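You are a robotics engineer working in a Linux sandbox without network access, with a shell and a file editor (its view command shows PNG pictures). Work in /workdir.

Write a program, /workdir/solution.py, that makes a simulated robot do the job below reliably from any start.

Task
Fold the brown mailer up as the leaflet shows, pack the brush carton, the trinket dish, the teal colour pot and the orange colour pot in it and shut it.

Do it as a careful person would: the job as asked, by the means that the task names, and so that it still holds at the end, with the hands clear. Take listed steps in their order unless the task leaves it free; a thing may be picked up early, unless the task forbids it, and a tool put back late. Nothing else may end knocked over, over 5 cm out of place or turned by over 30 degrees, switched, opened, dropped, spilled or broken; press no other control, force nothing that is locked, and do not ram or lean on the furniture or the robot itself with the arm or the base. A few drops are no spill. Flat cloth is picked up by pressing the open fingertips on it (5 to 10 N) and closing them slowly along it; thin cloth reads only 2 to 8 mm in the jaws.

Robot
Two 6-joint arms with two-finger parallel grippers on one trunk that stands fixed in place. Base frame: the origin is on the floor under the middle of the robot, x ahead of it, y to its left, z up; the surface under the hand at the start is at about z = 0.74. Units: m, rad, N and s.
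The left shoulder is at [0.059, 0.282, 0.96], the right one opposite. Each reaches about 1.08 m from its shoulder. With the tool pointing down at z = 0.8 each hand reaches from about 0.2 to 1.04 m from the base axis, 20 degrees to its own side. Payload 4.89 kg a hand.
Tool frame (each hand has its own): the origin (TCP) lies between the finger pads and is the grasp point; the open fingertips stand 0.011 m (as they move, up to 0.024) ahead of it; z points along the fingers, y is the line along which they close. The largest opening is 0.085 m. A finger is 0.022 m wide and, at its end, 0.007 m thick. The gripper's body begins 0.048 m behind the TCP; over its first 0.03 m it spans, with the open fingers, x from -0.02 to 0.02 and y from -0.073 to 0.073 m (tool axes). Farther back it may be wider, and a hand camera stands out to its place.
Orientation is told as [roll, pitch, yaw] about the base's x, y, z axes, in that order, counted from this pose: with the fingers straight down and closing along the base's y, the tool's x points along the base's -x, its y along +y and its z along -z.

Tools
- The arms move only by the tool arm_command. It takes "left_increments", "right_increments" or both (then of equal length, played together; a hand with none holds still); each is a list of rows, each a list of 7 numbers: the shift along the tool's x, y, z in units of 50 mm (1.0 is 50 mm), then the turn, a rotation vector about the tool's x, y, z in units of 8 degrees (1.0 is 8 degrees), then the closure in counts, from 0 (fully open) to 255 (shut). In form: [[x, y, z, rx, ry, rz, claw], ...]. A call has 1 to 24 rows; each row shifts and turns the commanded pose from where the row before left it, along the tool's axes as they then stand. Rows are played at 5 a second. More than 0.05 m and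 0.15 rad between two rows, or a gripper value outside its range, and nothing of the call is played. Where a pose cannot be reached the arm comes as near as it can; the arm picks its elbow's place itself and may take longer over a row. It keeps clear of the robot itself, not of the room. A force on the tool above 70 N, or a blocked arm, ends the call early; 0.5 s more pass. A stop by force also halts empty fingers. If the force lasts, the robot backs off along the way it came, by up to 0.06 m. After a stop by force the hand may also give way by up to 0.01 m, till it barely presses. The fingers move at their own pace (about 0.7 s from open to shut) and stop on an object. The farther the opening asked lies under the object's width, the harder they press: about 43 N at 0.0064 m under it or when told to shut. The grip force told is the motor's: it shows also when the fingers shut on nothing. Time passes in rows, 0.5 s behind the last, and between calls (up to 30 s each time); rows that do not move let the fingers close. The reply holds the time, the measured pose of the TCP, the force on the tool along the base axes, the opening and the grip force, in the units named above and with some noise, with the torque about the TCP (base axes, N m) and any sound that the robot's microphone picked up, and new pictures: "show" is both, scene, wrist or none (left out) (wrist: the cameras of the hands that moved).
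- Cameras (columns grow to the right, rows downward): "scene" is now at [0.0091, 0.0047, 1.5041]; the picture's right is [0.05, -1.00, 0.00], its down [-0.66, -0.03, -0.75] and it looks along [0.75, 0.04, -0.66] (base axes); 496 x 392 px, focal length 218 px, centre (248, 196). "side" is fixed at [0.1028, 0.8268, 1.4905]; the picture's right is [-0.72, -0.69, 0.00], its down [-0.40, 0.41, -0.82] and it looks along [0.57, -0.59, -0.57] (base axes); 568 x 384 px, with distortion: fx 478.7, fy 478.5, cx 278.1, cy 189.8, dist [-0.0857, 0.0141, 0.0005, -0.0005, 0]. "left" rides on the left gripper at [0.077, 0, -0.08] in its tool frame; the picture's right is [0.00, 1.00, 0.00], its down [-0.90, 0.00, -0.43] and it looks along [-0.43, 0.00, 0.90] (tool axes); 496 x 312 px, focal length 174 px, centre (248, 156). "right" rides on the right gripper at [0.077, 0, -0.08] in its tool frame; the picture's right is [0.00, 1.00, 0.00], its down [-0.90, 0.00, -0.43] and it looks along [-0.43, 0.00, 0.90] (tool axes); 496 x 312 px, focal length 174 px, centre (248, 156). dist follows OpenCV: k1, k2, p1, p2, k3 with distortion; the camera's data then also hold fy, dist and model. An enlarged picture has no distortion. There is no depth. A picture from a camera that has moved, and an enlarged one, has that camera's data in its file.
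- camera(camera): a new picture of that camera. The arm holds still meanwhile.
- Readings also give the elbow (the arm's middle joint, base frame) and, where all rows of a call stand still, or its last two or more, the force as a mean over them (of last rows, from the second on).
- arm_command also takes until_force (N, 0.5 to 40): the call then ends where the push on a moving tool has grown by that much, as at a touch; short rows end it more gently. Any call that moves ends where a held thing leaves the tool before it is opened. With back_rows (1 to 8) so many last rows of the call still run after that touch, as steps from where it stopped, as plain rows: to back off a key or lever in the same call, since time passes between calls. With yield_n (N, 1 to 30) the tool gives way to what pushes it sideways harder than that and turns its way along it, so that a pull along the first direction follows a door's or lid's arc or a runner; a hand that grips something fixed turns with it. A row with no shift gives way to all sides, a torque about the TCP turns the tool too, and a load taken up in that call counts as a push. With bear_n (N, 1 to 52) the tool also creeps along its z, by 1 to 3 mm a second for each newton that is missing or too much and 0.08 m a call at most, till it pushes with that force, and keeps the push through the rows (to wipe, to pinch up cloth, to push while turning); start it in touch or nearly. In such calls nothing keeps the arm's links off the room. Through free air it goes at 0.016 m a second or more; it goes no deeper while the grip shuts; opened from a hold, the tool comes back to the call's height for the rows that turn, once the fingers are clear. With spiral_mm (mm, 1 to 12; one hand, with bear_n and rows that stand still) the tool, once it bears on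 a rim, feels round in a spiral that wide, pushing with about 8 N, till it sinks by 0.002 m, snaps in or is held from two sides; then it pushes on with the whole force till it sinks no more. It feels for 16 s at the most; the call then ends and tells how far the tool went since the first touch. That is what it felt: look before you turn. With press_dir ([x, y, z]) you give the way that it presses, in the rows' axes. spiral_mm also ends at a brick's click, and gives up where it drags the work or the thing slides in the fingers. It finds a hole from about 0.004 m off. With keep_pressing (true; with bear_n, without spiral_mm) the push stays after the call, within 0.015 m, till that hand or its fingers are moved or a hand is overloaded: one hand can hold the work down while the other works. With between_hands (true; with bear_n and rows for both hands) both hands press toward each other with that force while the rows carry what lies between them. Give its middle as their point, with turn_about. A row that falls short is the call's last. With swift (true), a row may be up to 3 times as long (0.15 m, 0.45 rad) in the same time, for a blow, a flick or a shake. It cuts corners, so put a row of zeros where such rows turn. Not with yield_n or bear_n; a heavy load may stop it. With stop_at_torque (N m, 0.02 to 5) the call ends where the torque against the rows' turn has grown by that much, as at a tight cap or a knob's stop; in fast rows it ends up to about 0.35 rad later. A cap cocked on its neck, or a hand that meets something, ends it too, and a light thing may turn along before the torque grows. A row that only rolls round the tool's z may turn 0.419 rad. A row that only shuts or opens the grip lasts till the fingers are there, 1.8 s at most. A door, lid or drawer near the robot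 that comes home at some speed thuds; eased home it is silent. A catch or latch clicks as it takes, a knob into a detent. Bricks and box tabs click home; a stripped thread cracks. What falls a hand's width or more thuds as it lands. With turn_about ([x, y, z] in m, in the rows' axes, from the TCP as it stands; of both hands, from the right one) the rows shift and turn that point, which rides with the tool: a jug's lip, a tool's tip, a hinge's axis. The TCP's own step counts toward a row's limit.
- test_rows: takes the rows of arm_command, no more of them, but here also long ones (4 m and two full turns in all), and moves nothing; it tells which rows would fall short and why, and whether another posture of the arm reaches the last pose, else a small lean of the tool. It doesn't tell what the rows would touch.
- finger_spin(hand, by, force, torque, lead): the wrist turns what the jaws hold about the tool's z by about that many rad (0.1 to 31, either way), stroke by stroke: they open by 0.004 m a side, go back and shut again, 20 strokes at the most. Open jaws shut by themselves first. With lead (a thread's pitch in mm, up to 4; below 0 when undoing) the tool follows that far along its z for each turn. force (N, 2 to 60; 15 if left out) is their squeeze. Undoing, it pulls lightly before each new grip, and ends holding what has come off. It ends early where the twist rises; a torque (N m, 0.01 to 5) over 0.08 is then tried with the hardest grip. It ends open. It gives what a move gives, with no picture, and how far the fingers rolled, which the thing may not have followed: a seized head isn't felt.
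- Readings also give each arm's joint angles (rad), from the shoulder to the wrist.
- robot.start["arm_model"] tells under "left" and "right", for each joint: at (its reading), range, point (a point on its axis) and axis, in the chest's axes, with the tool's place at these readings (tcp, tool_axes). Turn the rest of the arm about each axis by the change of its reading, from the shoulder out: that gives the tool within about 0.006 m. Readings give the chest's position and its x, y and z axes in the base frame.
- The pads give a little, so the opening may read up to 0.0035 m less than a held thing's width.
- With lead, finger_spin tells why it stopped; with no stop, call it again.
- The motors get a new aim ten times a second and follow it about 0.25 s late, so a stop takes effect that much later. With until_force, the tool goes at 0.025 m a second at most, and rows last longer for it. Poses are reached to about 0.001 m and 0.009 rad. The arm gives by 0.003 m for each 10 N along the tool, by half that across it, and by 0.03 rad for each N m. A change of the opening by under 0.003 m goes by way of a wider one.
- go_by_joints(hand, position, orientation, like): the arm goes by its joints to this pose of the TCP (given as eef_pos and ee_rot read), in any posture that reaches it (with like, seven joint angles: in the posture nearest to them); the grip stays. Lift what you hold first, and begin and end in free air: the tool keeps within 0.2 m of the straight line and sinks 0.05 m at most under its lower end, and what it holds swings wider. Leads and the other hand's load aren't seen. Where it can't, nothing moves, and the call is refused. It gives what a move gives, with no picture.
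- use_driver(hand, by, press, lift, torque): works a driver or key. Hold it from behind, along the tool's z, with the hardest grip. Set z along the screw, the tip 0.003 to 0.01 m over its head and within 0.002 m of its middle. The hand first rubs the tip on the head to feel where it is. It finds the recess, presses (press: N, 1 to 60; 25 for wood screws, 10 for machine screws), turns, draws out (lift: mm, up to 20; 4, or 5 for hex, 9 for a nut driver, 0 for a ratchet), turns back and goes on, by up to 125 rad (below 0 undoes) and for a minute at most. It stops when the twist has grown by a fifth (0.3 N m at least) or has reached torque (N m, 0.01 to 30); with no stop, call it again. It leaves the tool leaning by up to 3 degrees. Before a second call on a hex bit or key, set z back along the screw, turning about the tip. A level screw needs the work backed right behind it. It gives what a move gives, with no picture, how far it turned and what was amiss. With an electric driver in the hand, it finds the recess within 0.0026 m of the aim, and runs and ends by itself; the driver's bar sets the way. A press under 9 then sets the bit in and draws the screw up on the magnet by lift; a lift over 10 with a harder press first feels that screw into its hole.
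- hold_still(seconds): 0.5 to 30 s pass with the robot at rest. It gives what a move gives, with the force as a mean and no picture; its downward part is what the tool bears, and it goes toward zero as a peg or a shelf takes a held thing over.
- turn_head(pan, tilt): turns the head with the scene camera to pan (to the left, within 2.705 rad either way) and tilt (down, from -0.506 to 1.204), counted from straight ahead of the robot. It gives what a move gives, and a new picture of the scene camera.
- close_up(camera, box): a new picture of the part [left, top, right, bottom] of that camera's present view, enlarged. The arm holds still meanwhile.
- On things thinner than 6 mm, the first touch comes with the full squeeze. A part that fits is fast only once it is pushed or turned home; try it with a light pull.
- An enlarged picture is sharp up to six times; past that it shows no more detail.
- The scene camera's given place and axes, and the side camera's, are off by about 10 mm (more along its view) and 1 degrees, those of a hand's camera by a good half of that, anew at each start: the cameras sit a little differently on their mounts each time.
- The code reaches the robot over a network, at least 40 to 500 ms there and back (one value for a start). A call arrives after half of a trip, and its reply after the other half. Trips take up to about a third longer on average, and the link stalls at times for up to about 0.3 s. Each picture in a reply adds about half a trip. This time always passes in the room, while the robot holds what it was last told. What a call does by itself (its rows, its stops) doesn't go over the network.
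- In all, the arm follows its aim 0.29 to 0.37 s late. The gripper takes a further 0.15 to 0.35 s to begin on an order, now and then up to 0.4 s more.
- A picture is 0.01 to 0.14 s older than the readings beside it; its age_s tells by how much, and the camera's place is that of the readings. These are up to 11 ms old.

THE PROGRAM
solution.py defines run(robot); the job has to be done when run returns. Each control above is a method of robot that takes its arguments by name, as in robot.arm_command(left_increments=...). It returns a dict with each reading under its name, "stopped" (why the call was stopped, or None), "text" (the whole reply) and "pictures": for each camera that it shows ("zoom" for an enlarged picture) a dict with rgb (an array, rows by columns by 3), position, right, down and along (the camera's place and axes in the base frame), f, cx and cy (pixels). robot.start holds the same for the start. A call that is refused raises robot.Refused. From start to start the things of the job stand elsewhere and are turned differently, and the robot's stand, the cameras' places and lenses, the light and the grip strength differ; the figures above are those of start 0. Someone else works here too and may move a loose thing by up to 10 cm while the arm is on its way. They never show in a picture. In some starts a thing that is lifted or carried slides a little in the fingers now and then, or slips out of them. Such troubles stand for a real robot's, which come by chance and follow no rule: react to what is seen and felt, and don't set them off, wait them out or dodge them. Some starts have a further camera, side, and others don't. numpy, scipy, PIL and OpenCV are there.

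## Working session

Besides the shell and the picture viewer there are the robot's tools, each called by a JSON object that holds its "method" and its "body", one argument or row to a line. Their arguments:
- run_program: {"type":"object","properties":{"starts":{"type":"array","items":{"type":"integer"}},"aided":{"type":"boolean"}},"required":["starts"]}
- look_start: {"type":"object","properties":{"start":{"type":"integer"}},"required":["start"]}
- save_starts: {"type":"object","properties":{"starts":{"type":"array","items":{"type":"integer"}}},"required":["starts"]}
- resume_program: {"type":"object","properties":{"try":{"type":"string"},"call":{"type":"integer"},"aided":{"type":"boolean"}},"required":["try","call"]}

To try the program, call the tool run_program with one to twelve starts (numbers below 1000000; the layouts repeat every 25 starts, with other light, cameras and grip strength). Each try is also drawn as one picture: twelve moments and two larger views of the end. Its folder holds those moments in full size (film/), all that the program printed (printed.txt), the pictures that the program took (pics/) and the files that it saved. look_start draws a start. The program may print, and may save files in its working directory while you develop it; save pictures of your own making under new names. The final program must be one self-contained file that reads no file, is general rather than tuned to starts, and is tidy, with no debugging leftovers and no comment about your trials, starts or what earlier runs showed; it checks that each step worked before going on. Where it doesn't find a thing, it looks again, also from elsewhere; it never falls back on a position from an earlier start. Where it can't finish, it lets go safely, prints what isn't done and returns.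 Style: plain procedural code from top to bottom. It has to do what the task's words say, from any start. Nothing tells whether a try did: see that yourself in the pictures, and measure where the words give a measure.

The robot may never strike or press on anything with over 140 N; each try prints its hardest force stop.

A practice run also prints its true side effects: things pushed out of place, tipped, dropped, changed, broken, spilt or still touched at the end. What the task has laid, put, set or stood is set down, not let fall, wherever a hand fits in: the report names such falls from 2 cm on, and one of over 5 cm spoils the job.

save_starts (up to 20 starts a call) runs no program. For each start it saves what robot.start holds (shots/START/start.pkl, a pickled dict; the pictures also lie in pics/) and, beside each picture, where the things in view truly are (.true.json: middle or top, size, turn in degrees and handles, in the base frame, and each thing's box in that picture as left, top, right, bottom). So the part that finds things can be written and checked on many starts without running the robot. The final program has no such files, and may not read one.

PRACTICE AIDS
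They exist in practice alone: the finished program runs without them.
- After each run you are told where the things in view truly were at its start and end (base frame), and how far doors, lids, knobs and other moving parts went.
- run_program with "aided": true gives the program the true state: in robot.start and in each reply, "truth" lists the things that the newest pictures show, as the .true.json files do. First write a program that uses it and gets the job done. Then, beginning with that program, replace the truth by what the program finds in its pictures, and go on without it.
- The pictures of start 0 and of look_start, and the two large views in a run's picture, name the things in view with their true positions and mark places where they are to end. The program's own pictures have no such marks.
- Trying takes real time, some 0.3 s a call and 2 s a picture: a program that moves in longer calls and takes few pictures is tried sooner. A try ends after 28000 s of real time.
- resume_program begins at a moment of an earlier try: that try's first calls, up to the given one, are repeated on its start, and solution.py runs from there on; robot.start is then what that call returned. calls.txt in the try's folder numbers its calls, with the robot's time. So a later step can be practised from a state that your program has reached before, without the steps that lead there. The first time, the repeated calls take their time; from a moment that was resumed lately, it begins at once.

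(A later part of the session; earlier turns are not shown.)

{"method": "run_program", "body": {
  "starts": [120,200,202,204,205,207,209,212,215,218,223,224]
}}

```text
start 120: the program ran to its end; ended at 1061 s after 767 calls; force stops 0; side effects: none; picture: runs/104_start120/film.png
truly, at the start (base frame, m): brown mailer middle [0.87, -0.004, 0.741], turned 61.0 degrees; brush carton middle [0.856, 0.34, 0.749], turned 159.0 degrees; brown mailer inside top [0.867, -0.002, 0.742], turned 61.0 degrees; trinket dish middle [0.82, 0.246, 0.75], turned 45.0 degrees; colour pot middle [1.019, -0.293, 0.75], turned 148.0 degrees; colour pot middle [0.952, -0.299, 0.75], turned -118.0 degrees; brown mailer right lid wing middle [0.775, 0.167, 0.741], turned to 0.0 degrees (shut 90.0, open 0.0); letter d block middle [0.78, 0.505, 0.76], turned 94.0 degrees; letter a block middle [0.84, 0.505, 0.76], turned -85.0 degrees; brass thumb nut middle [0.93, 0.415, 0.746], turned -90.0 degrees; letter e block middle [0.78, 0.555, 0.76], turned -93.0 degrees; brown mailer tuck flap middle [0.658, 0.116, 0.741], turned to -0.0 degrees (shut 90.0, open 0.0); brown mailer right back ear middle [0.855, 0.134, 0.741], turned to 0.0 degrees (shut 90.0, open 0.0); letter m block middle [0.84, 0.555, 0.76], turned -92.0 degrees; brown mailer lid middle [0.727, 0.077, 0.741], turned to -0.0 degrees (shut 90.0, open 0.0); letter h block middle [0.78, 0.605, 0.76], turned -87.0 degrees
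truly, at the end (base frame, m): brown mailer middle [0.747, 0.001, 0.741], turned -87.0 degrees; brush carton middle [0.783, 0.023, 0.751], turned 93.0 degrees; brown mailer inside top [0.751, 0.001, 0.742], turned -87.0 degrees; trinket dish middle [0.732, 0.019, 0.752], turned 45.0 degrees; colour pot middle [0.77, -0.047, 0.752], turned 152.0 degrees; colour pot middle [0.729, -0.048, 0.752], turned -112.0 degrees; letter d block middle [0.78, 0.505, 0.76], turned 94.0 degrees; pouring collar middle [0.79, -0.45, 0.746], turned -90.0 degrees; letter e block middle [0.78, 0.555, 0.76], turned -93.0 degrees; plaster cup model middle [0.785, -0.545, 0.766], turned -90.0 degrees; letter a block middle [0.84, 0.505, 0.76], turned -85.0 degrees; letter m block middle [0.84, 0.555, 0.76], turned -92.0 degrees; foot ring middle [0.79, -0.63, 0.745], turned -90.0 degrees; type tray middle [0.81, 0.605, 0.745], turned -90.0 degrees; letter k block middle [0.84, 0.605, 0.76], turned -86.0 degrees
truly, parts that move: brown mailer right lid wing turns from 90 (shut) to 0 (open) degrees: 0 at the start, 0 to 162.6 on the way, 93.1 at the end; brown mailer tuck flap turns from 90 (shut) to 0 (open) degrees: -0 at the start, -0 to 105.7 on the way, 87.2 at the end; brown mailer right back ear turns from 90 (shut) to 0 (open) degrees: 0 at the start, -43.1 to 162.4 on the way, 89.5 at the end; brown mailer lid turns from 90 (shut) to 0 (open) degrees: -0 at the start, -7.2 to 92.3 on the way, 92.3 at the end; brown mailer back wall turns from 90 (shut) to 0 (open) degrees: -0 at the start, -0.1 to 156.1 on the way, 88 at the end; brown mailer left lid wing turns from 90 (shut) to 0 (open) degrees: 0 at the start, -0.3 to 162.8 on the way, 93.2 at the end; brown mailer left back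 ear turns from 90 (shut) to 0 (open) degrees: 0 at the start, -43.1 to 162.3 on the way, 89.6 at the end; brown mailer left outer wall turns from 90 (shut) to 0 (open) degrees: -0 at the start, -0.2 to 92.8 on the way, 89.5 at the end
pack: what the hand held has slipped out
shut_lid: the tuck flap has not gone in
shut_lid: the tuck flap has not gone in
shut_lid: the tuck flap has not gone in
The mailer is folded, packed and shut.

start 200: the program ran to its end; ended at 1064 s after 581 calls; force stops 0; side effects: none; picture: runs/104_start200/film.png
truly, at the start (base frame, m): brown mailer middle [0.752, 0.048, 0.741], turned -94.0 degrees; brush carton middle [0.725, 0.344, 0.749], turned -128.0 degrees; brown mailer inside top [0.756, 0.048, 0.742], turned -94.0 degrees; trinket dish middle [0.946, 0.316, 0.75], turned -110.0 degrees; colour pot middle [0.817, -0.344, 0.75], turned -179.0 degrees; colour pot middle [0.821, -0.221, 0.75], turned -159.0 degrees; brown mailer right front ear middle [0.662, -0.059, 0.741], turned to -0.0 degrees (shut 90.0, open 0.0); brown mailer right inner wall middle [0.739, -0.128, 0.741], turned to 0.0 degrees (shut 90.0, open 0.0); brown mailer right wall top middle [0.741, -0.099, 0.741], turned to 0.0 degrees (shut 90.0, open 0.0); brown mailer right outer wall middle [0.743, -0.07, 0.741], turned to 0.0 degrees (shut 90.0, open 0.0); brown mailer left front ear middle [0.679, 0.167, 0.741], turned to -0.0 degrees (shut 90.0, open 0.0); pouring collar middle [0.69, -0.45, 0.746], turned -90.0 degrees; brown mailer front wall middle [0.669, 0.054, 0.741], turned to 0.0 degrees (shut 90.0, open 0.0); mould key middle [0.785, -0.423, 0.748], turned -90.0 degrees; brown mailer left wall top middle [0.762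, 0.195, 0.741], turned to 0.0 degrees (shut 90.0, open 0.0); brown mailer left outer wall middle [0.76, 0.166, 0.741], turned to -0.0 degrees (shut 90.0, open 0.0)
truly, at the end (base frame, m): brown mailer middle [0.663, 0.001, 0.741], turned -89.0 degrees; brush carton middle [0.694, 0.022, 0.751], turned 91.0 degrees; brown mailer inside top [0.667, 0.001, 0.742], turned -89.0 degrees; trinket dish middle [0.651, 0.02, 0.752], turned -108.0 degrees; colour pot middle [0.686, -0.045, 0.752], turned -176.0 degrees; colour pot middle [0.644, -0.047, 0.752], turned -155.0 degrees; letter d block middle [0.68, 0.505, 0.76], turned 94.0 degrees; pouring collar middle [0.69, -0.45, 0.746], turned -90.0 degrees; plaster cup model middle [0.685, -0.545, 0.766], turned -90.0 degrees; letter e block middle [0.68, 0.555, 0.76], turned -93.0 degrees; letter a block middle [0.74, 0.505, 0.76], turned -85.0 degrees; letter m block middle [0.74, 0.555, 0.76], turned -92.0 degrees; type tray middle [0.71, 0.605, 0.745], turned -90.0 degrees; foot ring middle [0.69, -0.63, 0.745], turned -90.0 degrees; letter a block middle [0.68, 0.655, 0.76], turned -94.0 degrees; mould key middle [0.785, -0.423, 0.748], turned -90.0 degrees
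truly, parts that move: brown mailer right front ear turns from 90 (shut) to 0 (open) degrees: -0 at the start, -40.6 to 163.5 on the way, 89.5 at the end; brown mailer right inner wall turns from 90 (shut) to 0 (open) degrees: 0 at the start, 0 to 95.7 on the way, 91.6 at the end; brown mailer right wall top turns from 90 (shut) to 0 (open) degrees: 0 at the start, 0 to 99.4 on the way, 87.7 at the end; brown mailer right outer wall turns from 90 (shut) to 0 (open) degrees: 0 at the start, -0.1 to 90.9 on the way, 89.5 at the end; brown mailer left front ear turns from 90 (shut) to 0 (open) degrees: -0 at the start, -40.6 to 166.4 on the way, 89.7 at the end; brown mailer front wall turns from 90 (shut) to 0 (open) degrees: 0 at the start, 0 to 155.8 on the way, 85.8 at the end; brown mailer left wall top turns from 90 (shut) to 0 (open) degrees: 0 at the start, 0 to 99.6 on the way, 88.2 at the end; brown mailer left outer wall turns from 90 (shut) to 0 (open) degrees: -0 at the start, -0.2 to 92.7 on the way, 89.5 at the end
The mailer is folded, packed and shut.

start 202: the program ran to its end; ended at 978 s after 594 calls; force stops 0; side effects: none; picture: runs/104_start202/film.png
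truly, at the start (base frame, m): brown mailer middle [0.772, -0.011, 0.741], turned -91.0 degrees; brush carton middle [0.738, 0.332, 0.749], turned 83.0 degrees; brown mailer inside top [0.776, -0.011, 0.742], turned -91.0 degrees; trinket dish middle [0.951, 0.301, 0.75], turned 9.0 degrees; colour pot middle [0.649, -0.206, 0.75], turned 171.0 degrees; colour pot middle [1.017, -0.181, 0.75], turned 29.0 degrees; letter d block middle [0.68, 0.505, 0.76], turned 94.0 degrees; letter a block middle [0.74, 0.505, 0.76], turned -85.0 degrees; brass thumb nut middle [0.83, 0.415, 0.746], turned -90.0 degrees; letter e block middle [0.68, 0.555, 0.76], turned -93.0 degrees; letter m block middle [0.74, 0.555, 0.76], turned -92.0 degrees; brown mailer right front ear middle [0.688, -0.122, 0.741], turned to -0.0 degrees (shut 90.0, open 0.0); brown mailer right inner wall middle [0.768, -0.187, 0.741], turned to 0.0 degrees (shut 90.0, open 0.0); letter h block middle [0.68, 0.605, 0.76], turned -87.0 degrees; brown mailer right wall top middle [0.769, -0.158, 0.741], turned to 0.0 degrees (shut 90.0, open 0.0); letter k block middle [0.74, 0.605, 0.76], turned -86.0 degrees
truly, at the end (base frame, m): brown mailer middle [0.66, 0.002, 0.741], turned -89.0 degrees; brush carton middle [0.696, 0.024, 0.751], turned -89.0 degrees; brown mailer inside top [0.664, 0.002, 0.742], turned -89.0 degrees; trinket dish middle [0.646, 0.022, 0.752], turned 10.0 degrees; colour pot middle [0.683, -0.048, 0.752], turned 173.0 degrees; colour pot middle [0.642, -0.047, 0.752], turned 29.0 degrees; letter d block middle [0.68, 0.505, 0.76], turned 94.0 degrees; pouring collar middle [0.69, -0.45, 0.746], turned -90.0 degrees; plaster cup model middle [0.685, -0.545, 0.766], turned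 -90.0 degrees; letter e block middle [0.68, 0.555, 0.76], turned -93.0 degrees; letter a block middle [0.74, 0.505, 0.76], turned -85.0 degrees; letter h block middle [0.68, 0.605, 0.76], turned -87.0 degrees; letter m block middle [0.74, 0.555, 0.76], turned -92.0 degrees; type tray middle [0.71, 0.605, 0.745], turned -90.0 degrees; foot ring middle [0.69, -0.63, 0.745], turned -90.0 degrees; letter a block middle [0.68, 0.655, 0.76], turned -94.0 degrees
truly, parts that move: brown mailer right front ear turns from 90 (shut) to 0 (open) degrees: -0 at the start, -55 to 164 on the way, 89.5 at the end; brown mailer right inner wall turns from 90 (shut) to 0 (open) degrees: 0 at the start, 0 to 96.8 on the way, 91.6 at the end; brown mailer right wall top turns from 90 (shut) to 0 (open) degrees: 0 at the start, 0 to 101.3 on the way, 87.6 at the end; brown mailer front wall turns from 90 (shut) to 0 (open) degrees: 0 at the start, 0 to 159.5 on the way, 86.3 at the end; brown mailer right outer wall turns from 90 (shut) to 0 (open) degrees: -0 at the start, -0.1 to 90.7 on the way, 89.5 at the end; brown mailer back wall turns from 90 (shut) to 0 (open) degrees: -0 at the start, -0.2 to 156.8 on the way, 91.4 at the end; brown mailer left front ear turns from 90 (shut) to 0 (open) degrees: -0 at the start, -55 to 168.6 on the way, 89.5 at the end; brown mailer left outer wall turns from 90 (shut) to 0 (open) degrees: -0 at the start, -0.2 to 90.6 on the way, 89.5 at the end
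The mailer is folded, packed and shut.

start 204: the program ran to its end; ended at 1022 s after 584 calls; force stops 0; side effects: none; picture: runs/104_start204/film.png
truly, at the start (base frame, m): brown mailer middle [0.76, -0.075, 0.741], turned -75.0 degrees; brush carton middle [0.714, 0.27, 0.749], turned 12.0 degrees; brown mailer inside top [0.764, -0.074, 0.742], turned -75.0 degrees; trinket dish middle [0.842, 0.175, 0.75], turned 93.0 degrees; colour pot middle [0.829, -0.419, 0.75], turned 110.0 degrees; colour pot middle [0.957, -0.272, 0.75], turned -134.0 degrees; brown mailer left inner wall middle [0.713, 0.095, 0.741], turned to 0.0 degrees (shut 90.0, open 0.0); brown mailer left wall top middle [0.721, 0.067, 0.741], turned to 0.0 degrees (shut 90.0, open 0.0); letter d block middle [0.68, 0.405, 0.76], turned 94.0 degrees; brown mailer left front ear middle [0.652, 0.012, 0.741], turned to -0.0 degrees (shut 90.0, open 0.0); brown mailer left outer wall middle [0.729, 0.039, 0.741], turned to -0.0 degrees (shut 90.0, open 0.0); brown mailer right front ear middle [0.712, -0.205, 0.741], turned to -0.0 degrees (shut 90.0, open 0.0); letter a block middle [0.74, 0.405, 0.76], turned -85.0 degrees; pouring collar middle [0.69, -0.55, 0.746], turned -90.0 degrees; brass thumb nut middle [0.83, 0.315, 0.746], turned -90.0 degrees; mould key middle [0.785, -0.523, 0.748], turned -90.0 degrees
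truly, at the end (base frame, m): brown mailer middle [0.664, -0.041, 0.741], turned -90.0 degrees; brush carton middle [0.697, -0.02, 0.751], turned -89.0 degrees; brown mailer inside top [0.668, -0.041, 0.742], turned -90.0 degrees; trinket dish middle [0.65, -0.023, 0.752], turned 94.0 degrees; colour pot middle [0.684, -0.089, 0.752], turned 111.0 degrees; colour pot middle [0.641, -0.089, 0.752], turned -135.0 degrees; letter d block middle [0.68, 0.405, 0.76], turned 94.0 degrees; letter e block middle [0.68, 0.455, 0.76], turned -93.0 degrees; letter h block middle [0.68, 0.505, 0.76], turned -87.0 degrees; pouring collar middle [0.69, -0.55, 0.746], turned -90.0 degrees; type tray middle [0.71, 0.505, 0.745], turned -90.0 degrees; letter a block middle [0.74, 0.405, 0.76], turned -85.0 degrees; letter m block middle [0.74, 0.455, 0.76], turned -92.0 degrees; letter k block middle [0.74, 0.505, 0.76], turned -86.0 degrees; letter d block middle [0.74, 0.555, 0.76], turned 87.0 degrees; plaster cup model middle [0.685, -0.645, 0.766], turned -90.0 degrees
truly, parts that move: brown mailer left inner wall turns from 90 (shut) to 0 (open) degrees: 0 at the start, 0 to 108.7 on the way, 91.1 at the end; brown mailer left wall top turns from 90 (shut) to 0 (open) degrees: 0 at the start, 0 to 98.2 on the way, 88.2 at the end; brown mailer left front ear turns from 90 (shut) to 0 (open) degrees: -0 at the start, -41.8 to 172 on the way, 89.6 at the end; brown mailer left outer wall turns from 90 (shut) to 0 (open) degrees: -0 at the start, -0.2 to 92.3 on the way, 89.5 at the end; brown mailer right front ear turns from 90 (shut) to 0 (open) degrees: -0 at the start, -41.8 to 168.1 on the way, 89.5 at the end; brown mailer front wall turns from 90 (shut) to 0 (open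) degrees: 0 at the start, 0 to 156.1 on the way, 85.8 at the end; brown mailer back wall turns from 90 (shut) to 0 (open) degrees: -0 at the start, -0.1 to 157 on the way, 91.4 at the end; brown mailer right outer wall turns from 90 (shut) to 0 (open) degrees: 0 at the start, -0.1 to 91.1 on the way, 89.5 at the end
The mailer is folded, packed and shut.

start 205: the program ran to its end; ended at 1194 s after 658 calls; force stops 0; side effects: none; picture: runs/104_start205/film.png
truly, at the start (base frame, m): brown mailer middle [0.848, 0.089, 0.741], turned 115.0 degrees; brush carton middle [0.695, 0.354, 0.749], turned -12.0 degrees; brown mailer inside top [0.844, 0.087, 0.742], turned 115.0 degrees; trinket dish middle [0.662, 0.243, 0.75], turned -170.0 degrees; colour pot middle [0.9, -0.224, 0.75], turned -86.0 degrees; colour pot middle [0.767, -0.315, 0.75], turned 83.0 degrees; letter d block middle [0.68, 0.505, 0.76], turned 94.0 degrees; letter a block middle [0.74, 0.505, 0.76], turned -85.0 degrees; brass thumb nut middle [0.83, 0.415, 0.746], turned -90.0 degrees; brown mailer right inner wall middle [0.773, 0.248, 0.741], turned to 0.0 degrees (shut 90.0, open 0.0); brown mailer right wall top middle [0.785, 0.222, 0.741], turned to 0.0 degrees (shut 90.0, open 0.0); letter e block middle [0.68, 0.555, 0.76], turned -93.0 degrees; letter m block middle [0.74, 0.555, 0.76], turned -92.0 degrees; brown mailer right outer wall middle [0.797, 0.196, 0.741], turned to -0.0 degrees (shut 90.0, open 0.0); brown mailer right back ear middle [0.726, 0.157, 0.741], turned to 0.0 degrees (shut 90.0, open 0.0); brown mailer right front ear middle [0.873, 0.226, 0.741], turned to -0.0 degrees (shut 90.0, open 0.0)
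truly, at the end (base frame, m): brown mailer middle [0.665, -0.001, 0.741], turned -90.0 degrees; brush carton middle [0.7, 0.02, 0.751], turned -89.0 degrees; brown mailer inside top [0.669, -0.001, 0.742], turned -90.0 degrees; trinket dish middle [0.653, 0.017, 0.752], turned -177.0 degrees; colour pot middle [0.686, -0.047, 0.752], turned -85.0 degrees; colour pot middle [0.643, -0.05, 0.752], turned 82.0 degrees; letter d block middle [0.68, 0.505, 0.76], turned 94.0 degrees; pouring collar middle [0.69, -0.45, 0.746], turned -90.0 degrees; plaster cup model middle [0.685, -0.545, 0.766], turned -90.0 degrees; letter e block middle [0.68, 0.555, 0.76], turned -93.0 degrees; letter h block middle [0.68, 0.605, 0.76], turned -87.0 degrees; letter a block middle [0.74, 0.505, 0.76], turned -85.0 degrees; letter m block middle [0.74, 0.555, 0.76], turned -92.0 degrees; type tray middle [0.71, 0.605, 0.745], turned -90.0 degrees; letter a block middle [0.68, 0.655, 0.76], turned -94.0 degrees; foot ring middle [0.69, -0.63, 0.745], turned -90.0 degrees
truly, parts that move: brown mailer right inner wall turns from 90 (shut) to 0 (open) degrees: 0 at the start, 0 to 106.8 on the way, 92.1 at the end; brown mailer right wall top turns from 90 (shut) to 0 (open) degrees: 0 at the start, 0 to 91.7 on the way, 87.1 at the end; brown mailer right outer wall turns from 90 (shut) to 0 (open) degrees: -0 at the start, -0 to 92.5 on the way, 89.5 at the end; brown mailer right back ear turns from 90 (shut) to 0 (open) degrees: 0 at the start, -28.5 to 166.2 on the way, 89.4 at the end; brown mailer right front ear turns from 90 (shut) to 0 (open) degrees: -0 at the start, -30.4 to 160.1 on the way, 89.5 at the end; brown mailer lid turns from 90 (shut) to 0 (open) degrees: -0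 at the start, -7.2 to 89.9 on the way, 89.9 at the end; brown mailer right lid wing turns from 90 (shut) to 0 (open) degrees: 0 at the start, -0.2 to 161.4 on the way, 93.4 at the end; brown mailer back wall turns from 90 (shut) to 0 (open) degrees: -0 at the start, -0.1 to 152.8 on the way, 91.4 at the end
The mailer is folded, packed and shut.

start 207: the program ran to its end; ended at 970 s after 624 calls; force stops 0; side effects: none; picture: runs/104_start207/film.png
truly, at the start (base frame, m): brown mailer middle [0.838, 0.059, 0.741], turned 87.0 degrees; brush carton middle [0.745, 0.313, 0.749], turned -151.0 degrees; brown mailer inside top [0.834, 0.06, 0.742], turned 87.0 degrees; trinket dish middle [0.985, 0.23, 0.75], turned 167.0 degrees; colour pot middle [0.709, -0.234, 0.75], turned -116.0 degrees; colour pot middle [0.97, -0.378, 0.75], turned 167.0 degrees; brown mailer right back ear middle [0.762, 0.177, 0.741], turned to 0.0 degrees (shut 90.0, open 0.0); brown mailer right lid wing middle [0.677, 0.171, 0.741], turned to 0.0 degrees (shut 90.0, open 0.0); brown mailer right inner wall middle [0.847, 0.235, 0.741], turned to 0.0 degrees (shut 90.0, open 0.0); brown mailer right wall top middle [0.846, 0.207, 0.741], turned to 0.0 degrees (shut 90.0, open 0.0); brown mailer right outer wall middle [0.844, 0.177, 0.741], turned to -0.0 degrees (shut 90.0, open 0.0); brown mailer lid middle [0.673, 0.068, 0.741], turned to -0.0 degrees (shut 90.0, open 0.0); brown mailer back wall middle [0.755, 0.064, 0.741], turned to -0.0 degrees (shut 90.0, open 0.0); letter d block middle [0.73, 0.455, 0.76], turned 94.0 degrees; pouring collar middle [0.74, -0.5, 0.746], turned -90.0 degrees; brass thumb nut middle [0.88, 0.365, 0.746],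 turned -90.0 degrees
truly, at the end (base frame, m): brown mailer middle [0.71, -0.03, 0.741], turned -89.0 degrees; brush carton middle [0.743, -0.007, 0.751], turned 90.0 degrees; brown mailer inside top [0.714, -0.03, 0.742], turned -89.0 degrees; trinket dish middle [0.698, -0.013, 0.752], turned 169.0 degrees; colour pot middle [0.69, -0.08, 0.752], turned 170.0 degrees; letter d block middle [0.73, 0.455, 0.76], turned 94.0 degrees; letter e block middle [0.73, 0.505, 0.76], turned -93.0 degrees; pouring collar middle [0.74, -0.5, 0.746], turned -90.0 degrees; letter h block middle [0.73, 0.555, 0.76], turned -87.0 degrees; plaster cup model middle [0.735, -0.595, 0.766], turned -90.0 degrees; letter a block middle [0.79, 0.455, 0.76], turned -85.0 degrees; letter m block middle [0.79, 0.505, 0.76], turned -92.0 degrees; type tray middle [0.76, 0.555, 0.745], turned -90.0 degrees; letter k block middle [0.79, 0.555, 0.76], turned -86.0 degrees; brown mailer right front ear middle [0.679, -0.119, 0.768], turned to 89.5 degrees (shut 90.0, open 0.0); brown mailer right wall top middle [0.712, -0.119, 0.795], turned to 87.7 degrees (shut 90.0, open 0.0)
truly, parts that move: brown mailer right back ear turns from 90 (shut) to 0 (open) degrees: 0 at the start, -38.2 to 155.1 on the way, 89.4 at the end; brown mailer right lid wing turns from 90 (shut) to 0 (open) degrees: 0 at the start, -1.2 to 160.8 on the way, 92.4 at the end; brown mailer right inner wall turns from 90 (shut) to 0 (open) degrees: 0 at the start, 0 to 104.5 on the way, 91.5 at the end; brown mailer right wall top turns from 90 (shut) to 0 (open) degrees: 0 at the start, 0 to 94.1 on the way, 87.7 at the end; brown mailer right outer wall turns from 90 (shut) to 0 (open) degrees: -0 at the start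, -0 to 91.9 on the way, 89.5 at the end; brown mailer lid turns from 90 (shut) to 0 (open) degrees: -0 at the start, -7.6 to 88.4 on the way, 88.4 at the end; brown mailer back wall turns from 90 (shut) to 0 (open) degrees: -0 at the start, -0 to 155 on the way, 91.4 at the end; brown mailer left lid wing turns from 90 (shut) to 0 (open) degrees: 0 at the start, -0.9 to 164.8 on the way, 94.6 at the end
The mailer is folded, packed and shut.

start 209: the program ran to its end; ended at 932 s after 599 calls; force stops 0; side effects: none; picture: runs/104_start209/film.png
truly, at the start (base frame, m): brown mailer middle [0.782, -0.054, 0.741], turned -102.0 degrees; brush carton middle [0.701, 0.192, 0.749], turned 79.0 degrees; brown mailer inside top [0.786, -0.055, 0.742], turned -102.0 degrees; trinket dish middle [0.8, 0.307, 0.75], turned -8.0 degrees; colour pot middle [0.862, -0.215, 0.75], turned 172.0 degrees; colour pot middle [0.884, -0.294, 0.75], turned -117.0 degrees; brown mailer right inner wall middle [0.744, -0.226, 0.741], turned to 0.0 degrees (shut 90.0, open 0.0); brown mailer right wall top middle [0.75, -0.198, 0.741], turned to 0.0 degrees (shut 90.0, open 0.0); brown mailer right front ear middle [0.678, -0.147, 0.741], turned to -0.0 degrees (shut 90.0, open 0.0); pouring collar middle [0.69, -0.45, 0.746], turned -90.0 degrees; brown mailer right outer wall middle [0.757, -0.169, 0.741], turned to -0.0 degrees (shut 90.0, open 0.0); mould key middle [0.785, -0.423, 0.748], turned -90.0 degrees; plaster cup model middle [0.685, -0.545, 0.766], turned -90.0 degrees; brown mailer right back ear middle [0.837, -0.182, 0.741], turned to -0.0 degrees (shut 90.0, open 0.0); mould key middle [0.84, -0.418, 0.748], turned -90.0 degrees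; brown mailer front wall middle [0.702, -0.036, 0.741], turned to 0.0 degrees (shut 90.0, open 0.0)
truly, at the end (base frame, m): brown mailer middle [0.665, 0.002, 0.741], turned -88.0 degrees; brush carton middle [0.701, 0.023, 0.751], turned -88.0 degrees; brown mailer inside top [0.669, 0.002, 0.742], turned -88.0 degrees; trinket dish middle [0.65, 0.02, 0.752], turned -7.0 degrees; colour pot middle [0.688, -0.046, 0.752], turned 172.0 degrees; colour pot middle [0.645, -0.049, 0.752], turned -115.0 degrees; letter d block middle [0.68, 0.505, 0.76], turned 94.0 degrees; pouring collar middle [0.69, -0.45, 0.746], turned -90.0 degrees; plaster cup model middle [0.685, -0.545, 0.766], turned -90.0 degrees; letter e block middle [0.68, 0.555, 0.76], turned -93.0 degrees; letter a block middle [0.74, 0.505, 0.76], turned -85.0 degrees; letter h block middle [0.68, 0.605, 0.76], turned -87.0 degrees; letter m block middle [0.74, 0.555, 0.76], turned -92.0 degrees; foot ring middle [0.69, -0.63, 0.745], turned -90.0 degrees; type tray middle [0.71, 0.605, 0.745], turned -90.0 degrees; letter a block middle [0.68, 0.655, 0.76], turned -94.0 degrees
truly, parts that move: brown mailer right inner wall turns from 90 (shut) to 0 (open) degrees: 0 at the start, 0 to 95.9 on the way, 91.9 at the end; brown mailer right wall top turns from 90 (shut) to 0 (open) degrees: 0 at the start, 0 to 99.7 on the way, 87.4 at the end; brown mailer right front ear turns from 90 (shut) to 0 (open) degrees: -0 at the start, -46 to 164.5 on the way, 89.5 at the end; brown mailer right outer wall turns from 90 (shut) to 0 (open) degrees: -0 at the start, -0.2 to 90.9 on the way, 89.5 at the end; brown mailer right back ear turns from 90 (shut) to 0 (open) degrees: -0 at the start, -43.3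 to 161.6 on the way, 89.5 at the end; brown mailer front wall turns from 90 (shut) to 0 (open) degrees: 0 at the start, 0 to 157.2 on the way, 85.9 at the end; brown mailer back wall turns from 90 (shut) to 0 (open) degrees: -0 at the start, -0.2 to 156.1 on the way, 91.4 at the end; brown mailer left outer wall turns from 90 (shut) to 0 (open) degrees: 0 at the start, -0.2 to 91.6 on the way, 89.5 at the end
The mailer is folded, packed and shut.

start 212: the program ran to its end; ended at 993 s after 592 calls; force stops 0; side effects: none; picture: runs/104_start212/film.png
truly, at the start (base frame, m): brown mailer middle [0.74, -0.018, 0.741], turned -82.0 degrees; brush carton middle [0.691, 0.245, 0.749], turned -25.0 degrees; brown mailer inside top [0.744, -0.017, 0.742], turned -82.0 degrees; trinket dish middle [1.0, 0.278, 0.75], turned -88.0 degrees; colour pot middle [0.975, -0.193, 0.75], turned -106.0 degrees; colour pot middle [0.88, -0.216, 0.75], turned 148.0 degrees; brown mailer left inner wall middle [0.714, 0.157, 0.741], turned to 0.0 degrees (shut 90.0, open 0.0); brown mailer left wall top middle [0.719, 0.128, 0.741], turned to 0.0 degrees (shut 90.0, open 0.0); brown mailer left outer wall middle [0.723, 0.099, 0.741], turned to -0.0 degrees (shut 90.0, open 0.0); brown mailer left back ear middle [0.804, 0.106, 0.741], turned to 0.0 degrees (shut 90.0, open 0.0); brown mailer left front ear middle [0.643, 0.082, 0.741], turned to -0.0 degrees (shut 90.0, open 0.0); brass thumb nut middle [0.83, 0.415, 0.746], turned -90.0 degrees; brown mailer right front ear middle [0.676, -0.141, 0.741], turned to -0.0 degrees (shut 90.0, open 0.0); letter d block middle [0.68, 0.505, 0.76], turned 94.0 degrees; letter a block middle [0.74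, 0.505, 0.76], turned -85.0 degrees; brown mailer right wall top middle [0.762, -0.163, 0.741], turned to 0.0 degrees (shut 90.0, open 0.0)
truly, at the end (base frame, m): brown mailer middle [0.666, -0.001, 0.741], turned -88.0 degrees; brush carton middle [0.7, 0.02, 0.751], turned -88.0 degrees; brown mailer inside top [0.67, -0.001, 0.742], turned -88.0 degrees; trinket dish middle [0.653, 0.018, 0.752], turned -85.0 degrees; colour pot middle [0.688, -0.05, 0.752], turned -102.0 degrees; colour pot middle [0.647, -0.051, 0.752], turned 150.0 degrees; letter d block middle [0.68, 0.505, 0.76], turned 94.0 degrees; pouring collar middle [0.69, -0.45, 0.746], turned -90.0 degrees; plaster cup model middle [0.685, -0.545, 0.766], turned -90.0 degrees; letter e block middle [0.68, 0.555, 0.76], turned -93.0 degrees; letter a block middle [0.74, 0.505, 0.76], turned -85.0 degrees; letter m block middle [0.74, 0.555, 0.76], turned -92.0 degrees; foot ring middle [0.69, -0.63, 0.745], turned -90.0 degrees; type tray middle [0.71, 0.605, 0.745], turned -90.0 degrees; letter a block middle [0.68, 0.655, 0.76], turned -94.0 degrees; letter k block middle [0.74, 0.605, 0.76], turned -86.0 degrees
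truly, parts that move: brown mailer left inner wall turns from 90 (shut) to 0 (open) degrees: 0 at the start, 0 to 105.5 on the way, 91 at the end; brown mailer left wall top turns from 90 (shut) to 0 (open) degrees: 0 at the start, 0 to 96.6 on the way, 88.2 at the end; brown mailer left outer wall turns from 90 (shut) to 0 (open) degrees: -0 at the start, -0.2 to 92 on the way, 89.5 at the end; brown mailer left back ear turns from 90 (shut) to 0 (open) degrees: 0 at the start, -40.7 to 164.4 on the way, 89.5 at the end; brown mailer left front ear turns from 90 (shut) to 0 (open) degrees: -0 at the start, -44.8 to 161.7 on the way, 89.5 at the end; brown mailer right front ear turns from 90 (shut) to 0 (open) degrees: -0 at the start, -44.8 to 163.1 on the way, 89.5 at the end; brown mailer right wall top turns from 90 (shut) to 0 (open) degrees: 0 at the start, 0 to 96.8 on the way, 87.8 at the end; brown mailer front wall turns from 90 (shut) to 0 (open) degrees: 0 at the start, 0 to 156.9 on the way, 85.8 at the end
The mailer is folded, packed and shut.

start 215: the program ran to its end; ended at 796 s after 566 calls; force stops 0; side effects: none; picture: runs/104_start215/film.png
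truly, at the start (base frame, m): brown mailer middle [0.729, -0.059, 0.741], turned -64.0 degrees; brush carton middle [0.678, 0.327, 0.749], turned 105.0 degrees; brown mailer inside top [0.732, -0.057, 0.742], turned -64.0 degrees; trinket dish middle [0.867, 0.157, 0.75], turned -127.0 degrees; colour pot middle [0.88, -0.355, 0.75], turned 83.0 degrees; colour pot middle [0.701, -0.344, 0.75], turned 170.0 degrees; brown mailer right front ear middle [0.706, -0.196, 0.741], turned to -0.0 degrees (shut 90.0, open 0.0); brown mailer front wall middle [0.655, -0.096, 0.741], turned to -0.0 degrees (shut 90.0, open 0.0); brown mailer right wall top middle [0.794, -0.191, 0.741], turned to -0.0 degrees (shut 90.0, open 0.0); brown mailer right inner wall middle [0.807, -0.217, 0.741], turned to -0.0 degrees (shut 90.0, open 0.0); brown mailer right outer wall middle [0.781, -0.165, 0.741], turned to -0.0 degrees (shut 90.0, open 0.0); pouring collar middle [0.69, -0.5, 0.746], turned -90.0 degrees; mould key middle [0.785, -0.473, 0.748], turned -90.0 degrees; brown mailer left inner wall middle [0.651, 0.099, 0.741], turned to 0.0 degrees (shut 90.0, open 0.0); mould key middle [0.84, -0.468, 0.748], turned -90.0 degrees; brown mailer right back ear middle [0.852, -0.124, 0.741], turned to 0.0 degrees (shut 90.0, open 0.0)
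truly, at the end (base frame, m): brown mailer middle [0.661, -0.033, 0.741], turned -88.0 degrees; trinket dish middle [0.648, -0.016, 0.752], turned -126.0 degrees; colour pot middle [0.686, -0.08, 0.752], turned 83.0 degrees; colour pot middle [0.646, -0.083, 0.752], turned 173.0 degrees; letter d block middle [0.68, 0.455, 0.76], turned 94.0 degrees; letter e block middle [0.68, 0.505, 0.76], turned -93.0 degrees; pouring collar middle [0.69, -0.5, 0.746], turned -90.0 degrees; letter h block middle [0.68, 0.555, 0.76], turned -87.0 degrees; plaster cup model middle [0.685, -0.595, 0.766], turned -90.0 degrees; letter a block middle [0.74, 0.455, 0.76], turned -85.0 degrees; letter m block middle [0.74, 0.505, 0.76], turned -92.0 degrees; type tray middle [0.71, 0.555, 0.745], turned -90.0 degrees; letter k block middle [0.74, 0.555, 0.76], turned -86.0 degrees; mould key middle [0.785, -0.473, 0.748], turned -90.0 degrees; foot ring middle [0.69, -0.68, 0.745], turned -90.0 degrees; brown mailer right wall top middle [0.664, -0.121, 0.795], turned to 87.3 degrees (shut 90.0, open 0.0)
truly, parts that move: brown mailer right front ear turns from 90 (shut) to 0 (open) degrees: -0 at the start, -38.3 to 166.9 on the way, 89.5 at the end; brown mailer front wall turns from 90 (shut) to 0 (open) degrees: -0 at the start, -0 to 155.3 on the way, 86.1 at the end; brown mailer right wall top turns from 90 (shut) to 0 (open) degrees: -0 at the start, -0 to 100.4 on the way, 87.3 at the end; brown mailer right inner wall turns from 90 (shut) to 0 (open) degrees: -0 at the start, -0 to 97.1 on the way, 92 at the end; brown mailer right outer wall turns from 90 (shut) to 0 (open) degrees: -0 at the start, -0.1 to 90.9 on the way, 89.5 at the end; brown mailer left inner wall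 turns from 90 (shut) to 0 (open) degrees: 0 at the start, 0 to 94.6 on the way, 91.6 at the end; brown mailer right back ear turns from 90 (shut) to 0 (open) degrees: 0 at the start, -43.1 to 158.7 on the way, 89.5 at the end; brown mailer left outer wall turns from 90 (shut) to 0 (open) degrees: 0 at the start, -0.2 to 92 on the way, 89.5 at the end
The mailer is folded, packed and shut.

start 218: the program ran to its end; ended at 1051 s after 595 calls; force stops 0; side effects: none; picture: runs/104_start218/film.png
truly, at the start (base frame, m): brown mailer middle [0.725, 0.008, 0.741], turned -125.0 degrees; brush carton middle [0.687, 0.32, 0.749], turned 108.0 degrees; brown mailer inside top [0.728, 0.006, 0.742], turned -125.0 degrees; trinket dish middle [0.895, 0.328, 0.75], turned -39.0 degrees; colour pot middle [1.026, -0.113, 0.75], turned -74.0 degrees; colour pot middle [0.838, -0.339, 0.75], turned 119.0 degrees; brown mailer right inner wall middle [0.625, -0.137, 0.741], turned to 0.0 degrees (shut 90.0, open 0.0); letter d block middle [0.68, 0.505, 0.76], turned 94.0 degrees; brown mailer right wall top middle [0.641, -0.114, 0.741], turned to -0.0 degrees (shut 90.0, open 0.0); brown mailer right back ear middle [0.728, -0.131, 0.741], turned to 0.0 degrees (shut 90.0, open 0.0); brown mailer right outer wall middle [0.658, -0.089, 0.741], turned to -0.0 degrees (shut 90.0, open 0.0); letter a block middle [0.74, 0.505, 0.76], turned -85.0 degrees; pouring collar middle [0.69, -0.45, 0.746], turned -90.0 degrees; brown mailer right lid wing middle [0.804, -0.171, 0.741], turned to 0.0 degrees (shut 90.0, open 0.0); letter e block middle [0.68, 0.555, 0.76], turned -93.0 degrees; mould key middle [0.785, -0.423, 0.748], turned -90.0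 degrees
truly, at the end (base frame, m): brown mailer middle [0.664, 0.002, 0.741], turned -89.0 degrees; brush carton middle [0.697, 0.025, 0.751], turned 91.0 degrees; brown mailer inside top [0.668, 0.002, 0.742], turned -89.0 degrees; trinket dish middle [0.651, 0.021, 0.752], turned -38.0 degrees; colour pot middle [0.688, -0.045, 0.752], turned -70.0 degrees; colour pot middle [0.644, -0.049, 0.752], turned 121.0 degrees; letter d block middle [0.68, 0.505, 0.76], turned 94.0 degrees; pouring collar middle [0.69, -0.45, 0.746], turned -90.0 degrees; plaster cup model middle [0.685, -0.545, 0.766], turned -90.0 degrees; letter e block middle [0.68, 0.555, 0.76], turned -93.0 degrees; letter a block middle [0.74, 0.505, 0.76], turned -85.0 degrees; letter m block middle [0.74, 0.555, 0.76], turned -92.0 degrees; type tray middle [0.71, 0.605, 0.745], turned -90.0 degrees; letter a block middle [0.68, 0.655, 0.76], turned -94.0 degrees; foot ring middle [0.69, -0.63, 0.745], turned -90.0 degrees; mould key middle [0.785, -0.423, 0.748], turned -90.0 degrees
truly, parts that move: brown mailer right inner wall turns from 90 (shut) to 0 (open) degrees: 0 at the start, 0 to 99.3 on the way, 91 at the end; brown mailer right wall top turns from 90 (shut) to 0 (open) degrees: -0 at the start, -0 to 101.3 on the way, 88.3 at the end; brown mailer right back ear turns from 90 (shut) to 0 (open) degrees: 0 at the start, -44.5 to 164.5 on the way, 89.5 at the end; brown mailer right outer wall turns from 90 (shut) to 0 (open) degrees: -0 at the start, -0.1 to 90.7 on the way, 89.5 at the end; brown mailer right lid wing turns from 90 (shut) to 0 (open) degrees: 0 at the start, 0 to 166.6 on the way, 96.3 at the end; brown mailer right front ear turns from 90 (shut) to 0 (open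) degrees: -0 at the start, -39.9 to 163.3 on the way, 89.5 at the end; brown mailer front wall turns from 90 (shut) to 0 (open) degrees: 0 at the start, 0 to 155.7 on the way, 86.2 at the end; brown mailer back wall turns from 90 (shut) to 0 (open) degrees: -0 at the start, -0.2 to 156.4 on the way, 91.4 at the end
The mailer is folded, packed and shut.

start 223: the program ran to its end; ended at 877 s after 607 calls; force stops 0; side effects: none; picture: runs/104_start223/film.png
truly, at the start (base frame, m): brown mailer middle [0.781, 0.063, 0.741], turned -127.0 degrees; brush carton middle [0.686, 0.309, 0.749], turned -46.0 degrees; brown mailer inside top [0.785, 0.06, 0.742], turned -127.0 degrees; trinket dish middle [0.874, 0.3, 0.75], turned -3.0 degrees; colour pot middle [0.764, -0.154, 0.75], turned -80.0 degrees; colour pot middle [0.906, -0.281, 0.75], turned 56.0 degrees; letter d block middle [0.68, 0.505, 0.76], turned 94.0 degrees; letter a block middle [0.74, 0.505, 0.76], turned -85.0 degrees; brass thumb nut middle [0.83, 0.415, 0.746], turned -90.0 degrees; letter e block middle [0.68, 0.555, 0.76], turned -93.0 degrees; letter m block middle [0.74, 0.555, 0.76], turned -92.0 degrees; brown mailer left front ear middle [0.785, 0.202, 0.741], turned to -0.0 degrees (shut 90.0, open 0.0); pouring collar middle [0.69, -0.45, 0.746], turned -90.0 degrees; letter h block middle [0.68, 0.605, 0.76], turned -87.0 degrees; letter k block middle [0.74, 0.605, 0.76], turned -86.0 degrees; mould key middle [0.785, -0.423, 0.748], turned -90.0 degrees
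truly, at the end (base frame, m): brown mailer middle [0.665, 0.003, 0.741], turned -89.0 degrees; brush carton middle [0.699, 0.025, 0.751], turned -89.0 degrees; brown mailer inside top [0.669, 0.003, 0.742], turned -89.0 degrees; trinket dish middle [0.65, 0.021, 0.752], turned 0.0 degrees; colour pot middle [0.685, -0.045, 0.752], turned -81.0 degrees; colour pot middle [0.646, -0.046, 0.752], turned 57.0 degrees; letter d block middle [0.68, 0.505, 0.76], turned 94.0 degrees; pouring collar middle [0.69, -0.45, 0.746], turned -90.0 degrees; letter e block middle [0.68, 0.555, 0.76], turned -93.0 degrees; plaster cup model middle [0.685, -0.545, 0.766], turned -90.0 degrees; letter h block middle [0.68, 0.605, 0.76], turned -87.0 degrees; letter a block middle [0.74, 0.505, 0.76], turned -85.0 degrees; letter m block middle [0.74, 0.555, 0.76], turned -92.0 degrees; type tray middle [0.71, 0.605, 0.745], turned -90.0 degrees; letter a block middle [0.68, 0.655, 0.76], turned -94.0 degrees; foot ring middle [0.69, -0.63, 0.745], turned -90.0 degrees
truly, parts that move: brown mailer left front ear turns from 90 (shut) to 0 (open) degrees: -0 at the start, -47.2 to 165.2 on the way, 89.7 at the end; brown mailer right outer wall turns from 90 (shut) to 0 (open) degrees: -0 at the start, -0.2 to 90.7 on the way, 89.5 at the end; brown mailer front wall turns from 90 (shut) to 0 (open) degrees: 0 at the start, 0 to 157.5 on the way, 86.1 at the end; brown mailer right front ear turns from 90 (shut) to 0 (open) degrees: -0 at the start, -47.2 to 172 on the way, 89.5 at the end; brown mailer right wall top turns from 90 (shut) to 0 (open) degrees: 0 at the start, 0 to 101 on the way, 88.5 at the end; brown mailer back wall turns from 90 (shut) to 0 (open) degrees: -0 at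 the start, -0.1 to 158.1 on the way, 91.4 at the end; brown mailer right back ear turns from 90 (shut) to 0 (open) degrees: 0 at the start, -51.3 to 154.7 on the way, 89.5 at the end; brown mailer right inner wall turns from 90 (shut) to 0 (open) degrees: 0 at the start, 0 to 105.8 on the way, 90.7 at the end
The mailer is folded, packed and shut.

start 224: the program ran to its end; ended at 900 s after 562 calls; force stops 0; side effects: none; picture: runs/104_start224/film.png
truly, at the start (base frame, m): brown mailer middle [0.729, 0.036, 0.741], turned -84.0 degrees; brush carton middle [0.68, 0.417, 0.749], turned -10.0 degrees; brown mailer inside top [0.733, 0.036, 0.742], turned -84.0 degrees; trinket dish middle [0.949, 0.315, 0.75], turned -149.0 degrees; colour pot middle [0.893, -0.169, 0.75], turned -33.0 degrees; colour pot middle [0.801, -0.218, 0.75], turned 63.0 degrees; brown mailer left inner wall middle [0.71, 0.211, 0.741], turned to 0.0 degrees (shut 90.0, open 0.0); brown mailer left wall top middle [0.713, 0.182, 0.741], turned to 0.0 degrees (shut 90.0, open 0.0); brown mailer left outer wall middle [0.716, 0.153, 0.741], turned to -0.0 degrees (shut 90.0, open 0.0); brown mailer left front ear middle [0.636, 0.139, 0.741], turned to -0.0 degrees (shut 90.0, open 0.0); brass thumb nut middle [0.83, 0.465, 0.746], turned -90.0 degrees; brown mailer left back ear middle [0.798, 0.156, 0.741], turned to 0.0 degrees (shut 90.0, open 0.0); brown mailer right front ear middle [0.66, -0.085, 0.741], turned to -0.0 degrees (shut 90.0, open 0.0); letter d block middle [0.68, 0.555, 0.76], turned 94.0 degrees; letter a block middle [0.74, 0.555, 0.76], turned -85.0 degrees; brown mailer right inner wall middle [0.747, -0.14, 0.741], turned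 to 0.0 degrees (shut 90.0, open 0.0)
truly, at the end (base frame, m): brown mailer middle [0.661, 0.031, 0.741], turned -89.0 degrees; brush carton middle [0.694, 0.053, 0.751], turned -89.0 degrees; brown mailer inside top [0.665, 0.031, 0.742], turned -89.0 degrees; trinket dish middle [0.648, 0.048, 0.752], turned -148.0 degrees; colour pot middle [0.684, -0.018, 0.752], turned -28.0 degrees; colour pot middle [0.642, -0.02, 0.752], turned 65.0 degrees; plaster cup model middle [0.685, -0.495, 0.766], turned -90.0 degrees; pouring collar middle [0.69, -0.4, 0.746], turned -90.0 degrees; letter d block middle [0.68, 0.555, 0.76], turned 94.0 degrees; letter e block middle [0.68, 0.605, 0.76], turned -93.0 degrees; foot ring middle [0.69, -0.58, 0.745], turned -90.0 degrees; letter a block middle [0.74, 0.555, 0.76], turned -85.0 degrees; letter h block middle [0.68, 0.655, 0.76], turned -87.0 degrees; letter m block middle [0.74, 0.605, 0.76], turned -92.0 degrees; type tray middle [0.71, 0.655, 0.745], turned -90.0 degrees; brown mailer left wall top middle [0.659, 0.12, 0.795], turned to 87.4 degrees (shut 90.0, open 0.0)
truly, parts that move: brown mailer left inner wall turns from 90 (shut) to 0 (open) degrees: 0 at the start, 0 to 106.8 on the way, 91.9 at the end; brown mailer left wall top turns from 90 (shut) to 0 (open) degrees: 0 at the start, 0 to 94.8 on the way, 87.4 at the end; brown mailer left outer wall turns from 90 (shut) to 0 (open) degrees: -0 at the start, -0.2 to 91.7 on the way, 89.5 at the end; brown mailer left front ear turns from 90 (shut) to 0 (open) degrees: -0 at the start, -44.2 to 169 on the way, 89.7 at the end; brown mailer left back ear turns from 90 (shut) to 0 (open) degrees: 0 at the start, -34.8 to 160.4 on the way, 89.5 at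 the end; brown mailer right front ear turns from 90 (shut) to 0 (open) degrees: -0 at the start, -44.2 to 169.5 on the way, 89.5 at the end; brown mailer right inner wall turns from 90 (shut) to 0 (open) degrees: 0 at the start, 0 to 93.9 on the way, 91.4 at the end; brown mailer front wall turns from 90 (shut) to 0 (open) degrees: 0 at the start, 0 to 156.7 on the way, 85.9 at the end
The mailer is folded, packed and shut.
```

```bash
cd /workdir && python dev/ends.py 104; cat dev/ends.py; ls runs/104_start120/pics | grep png | awk -F_ '$1>=590' | tr '\n' ' '; ls runs/104_start120/film
```

```text
import sys,glob,cv2,json,numpy as np,os
ims=[]
for run in sorted(glob.glob(f'/workdir/runs/{sys.argv[1]}_*'),key=lambda r:int(r.split('start')[1])):
    F=sorted(glob.glob(run+'/pics/*.png'),key=lambda f:int(os.path.basename(f).split('_')[0]))
    inside=[]
    for f in F:
        if f.endswith(('left.png','right.png')):
            j=json.load(open(f[:-4]+'.json'))
            if abs(j['position'][1])<0.13 and abs(j['right'][0])>0.9 and j['position'][2]<1.03 and f.endswith('left.png'): inside.append(f)
    for f in ([f for f in F if f.endswith('zoom.png')][-1],inside[-1]):
        im=cv2.imread(f)
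        if f.endswith('left.png'): im=im[10:240,100:400]
        im=cv2.resize(im,(330,255),interpolation=cv2.INTER_AREA); cv2.putText(im,run.split('_')[-1]+' '+os.path.basename(f)[:-4],(3,14),0,0.5,(0,0,255),1); ims.append(im)
while len(ims)%4: ims.append(ims[0]*0)
cv2.imwrite('/workdir/view/m.png',np.vstack([np.hstack(ims[i:i+4]) for i in range(0,len(ims),4)]))
594_left.png 597_zoom.png 598_left.png 599_right.png 610_zoom.png 611_left.png 612_right.png 614_zoom.png 615_left.png 616_right.png 627_zoom.png 628_left.png 629_right.png 631_zoom.png 632_zoom.png 633_zoom.png 634_zoom.png 635_left.png 636_right.png 638_zoom.png 639_left.png 640_right.png 647_zoom.png 648_left.png 649_right.png 651_zoom.png 652_left.png 653_right.png 667_zoom.png 668_left.png 669_right.png 671_zoom.png 672_left.png 673_right.png 675_zoom.png 676_left.png 677_right.png 698_zoom.png 699_left.png 700_right.png 704_zoom.png 705_left.png 706_right.png 708_zoom.png 709_left.png 710_right.png 712_zoom.png 713_left.png 714_right.png 735_zoom.png 736_left.png 737_right.png 741_zoom.png 742_left.png 743_right.png 745_zoom.png 746_left.png 747_right.png 749_zoom.png 750_left.png 751_right.png 772_zoom.png 773_left.png 774_right.png 778_zoom.png 779_left.png 780_right.png 782_zoom.png 783_left.png 784_right.png 786_zoom.png 787_left.png 788_right.png 810_zoom.png 811_left.png 812_right.png 814_zoom.png 815_left.png 816_right.png 821_zoom.png 822_left.png 823_right.png 00_0s.png
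01_39s.png
02_80s.png
03_116s.png
04_169s.png
05_239s.png
06_374s.png
07_516s.png
08_673s.png
09_788s.png
10_920s.png
11_1061s.png
```

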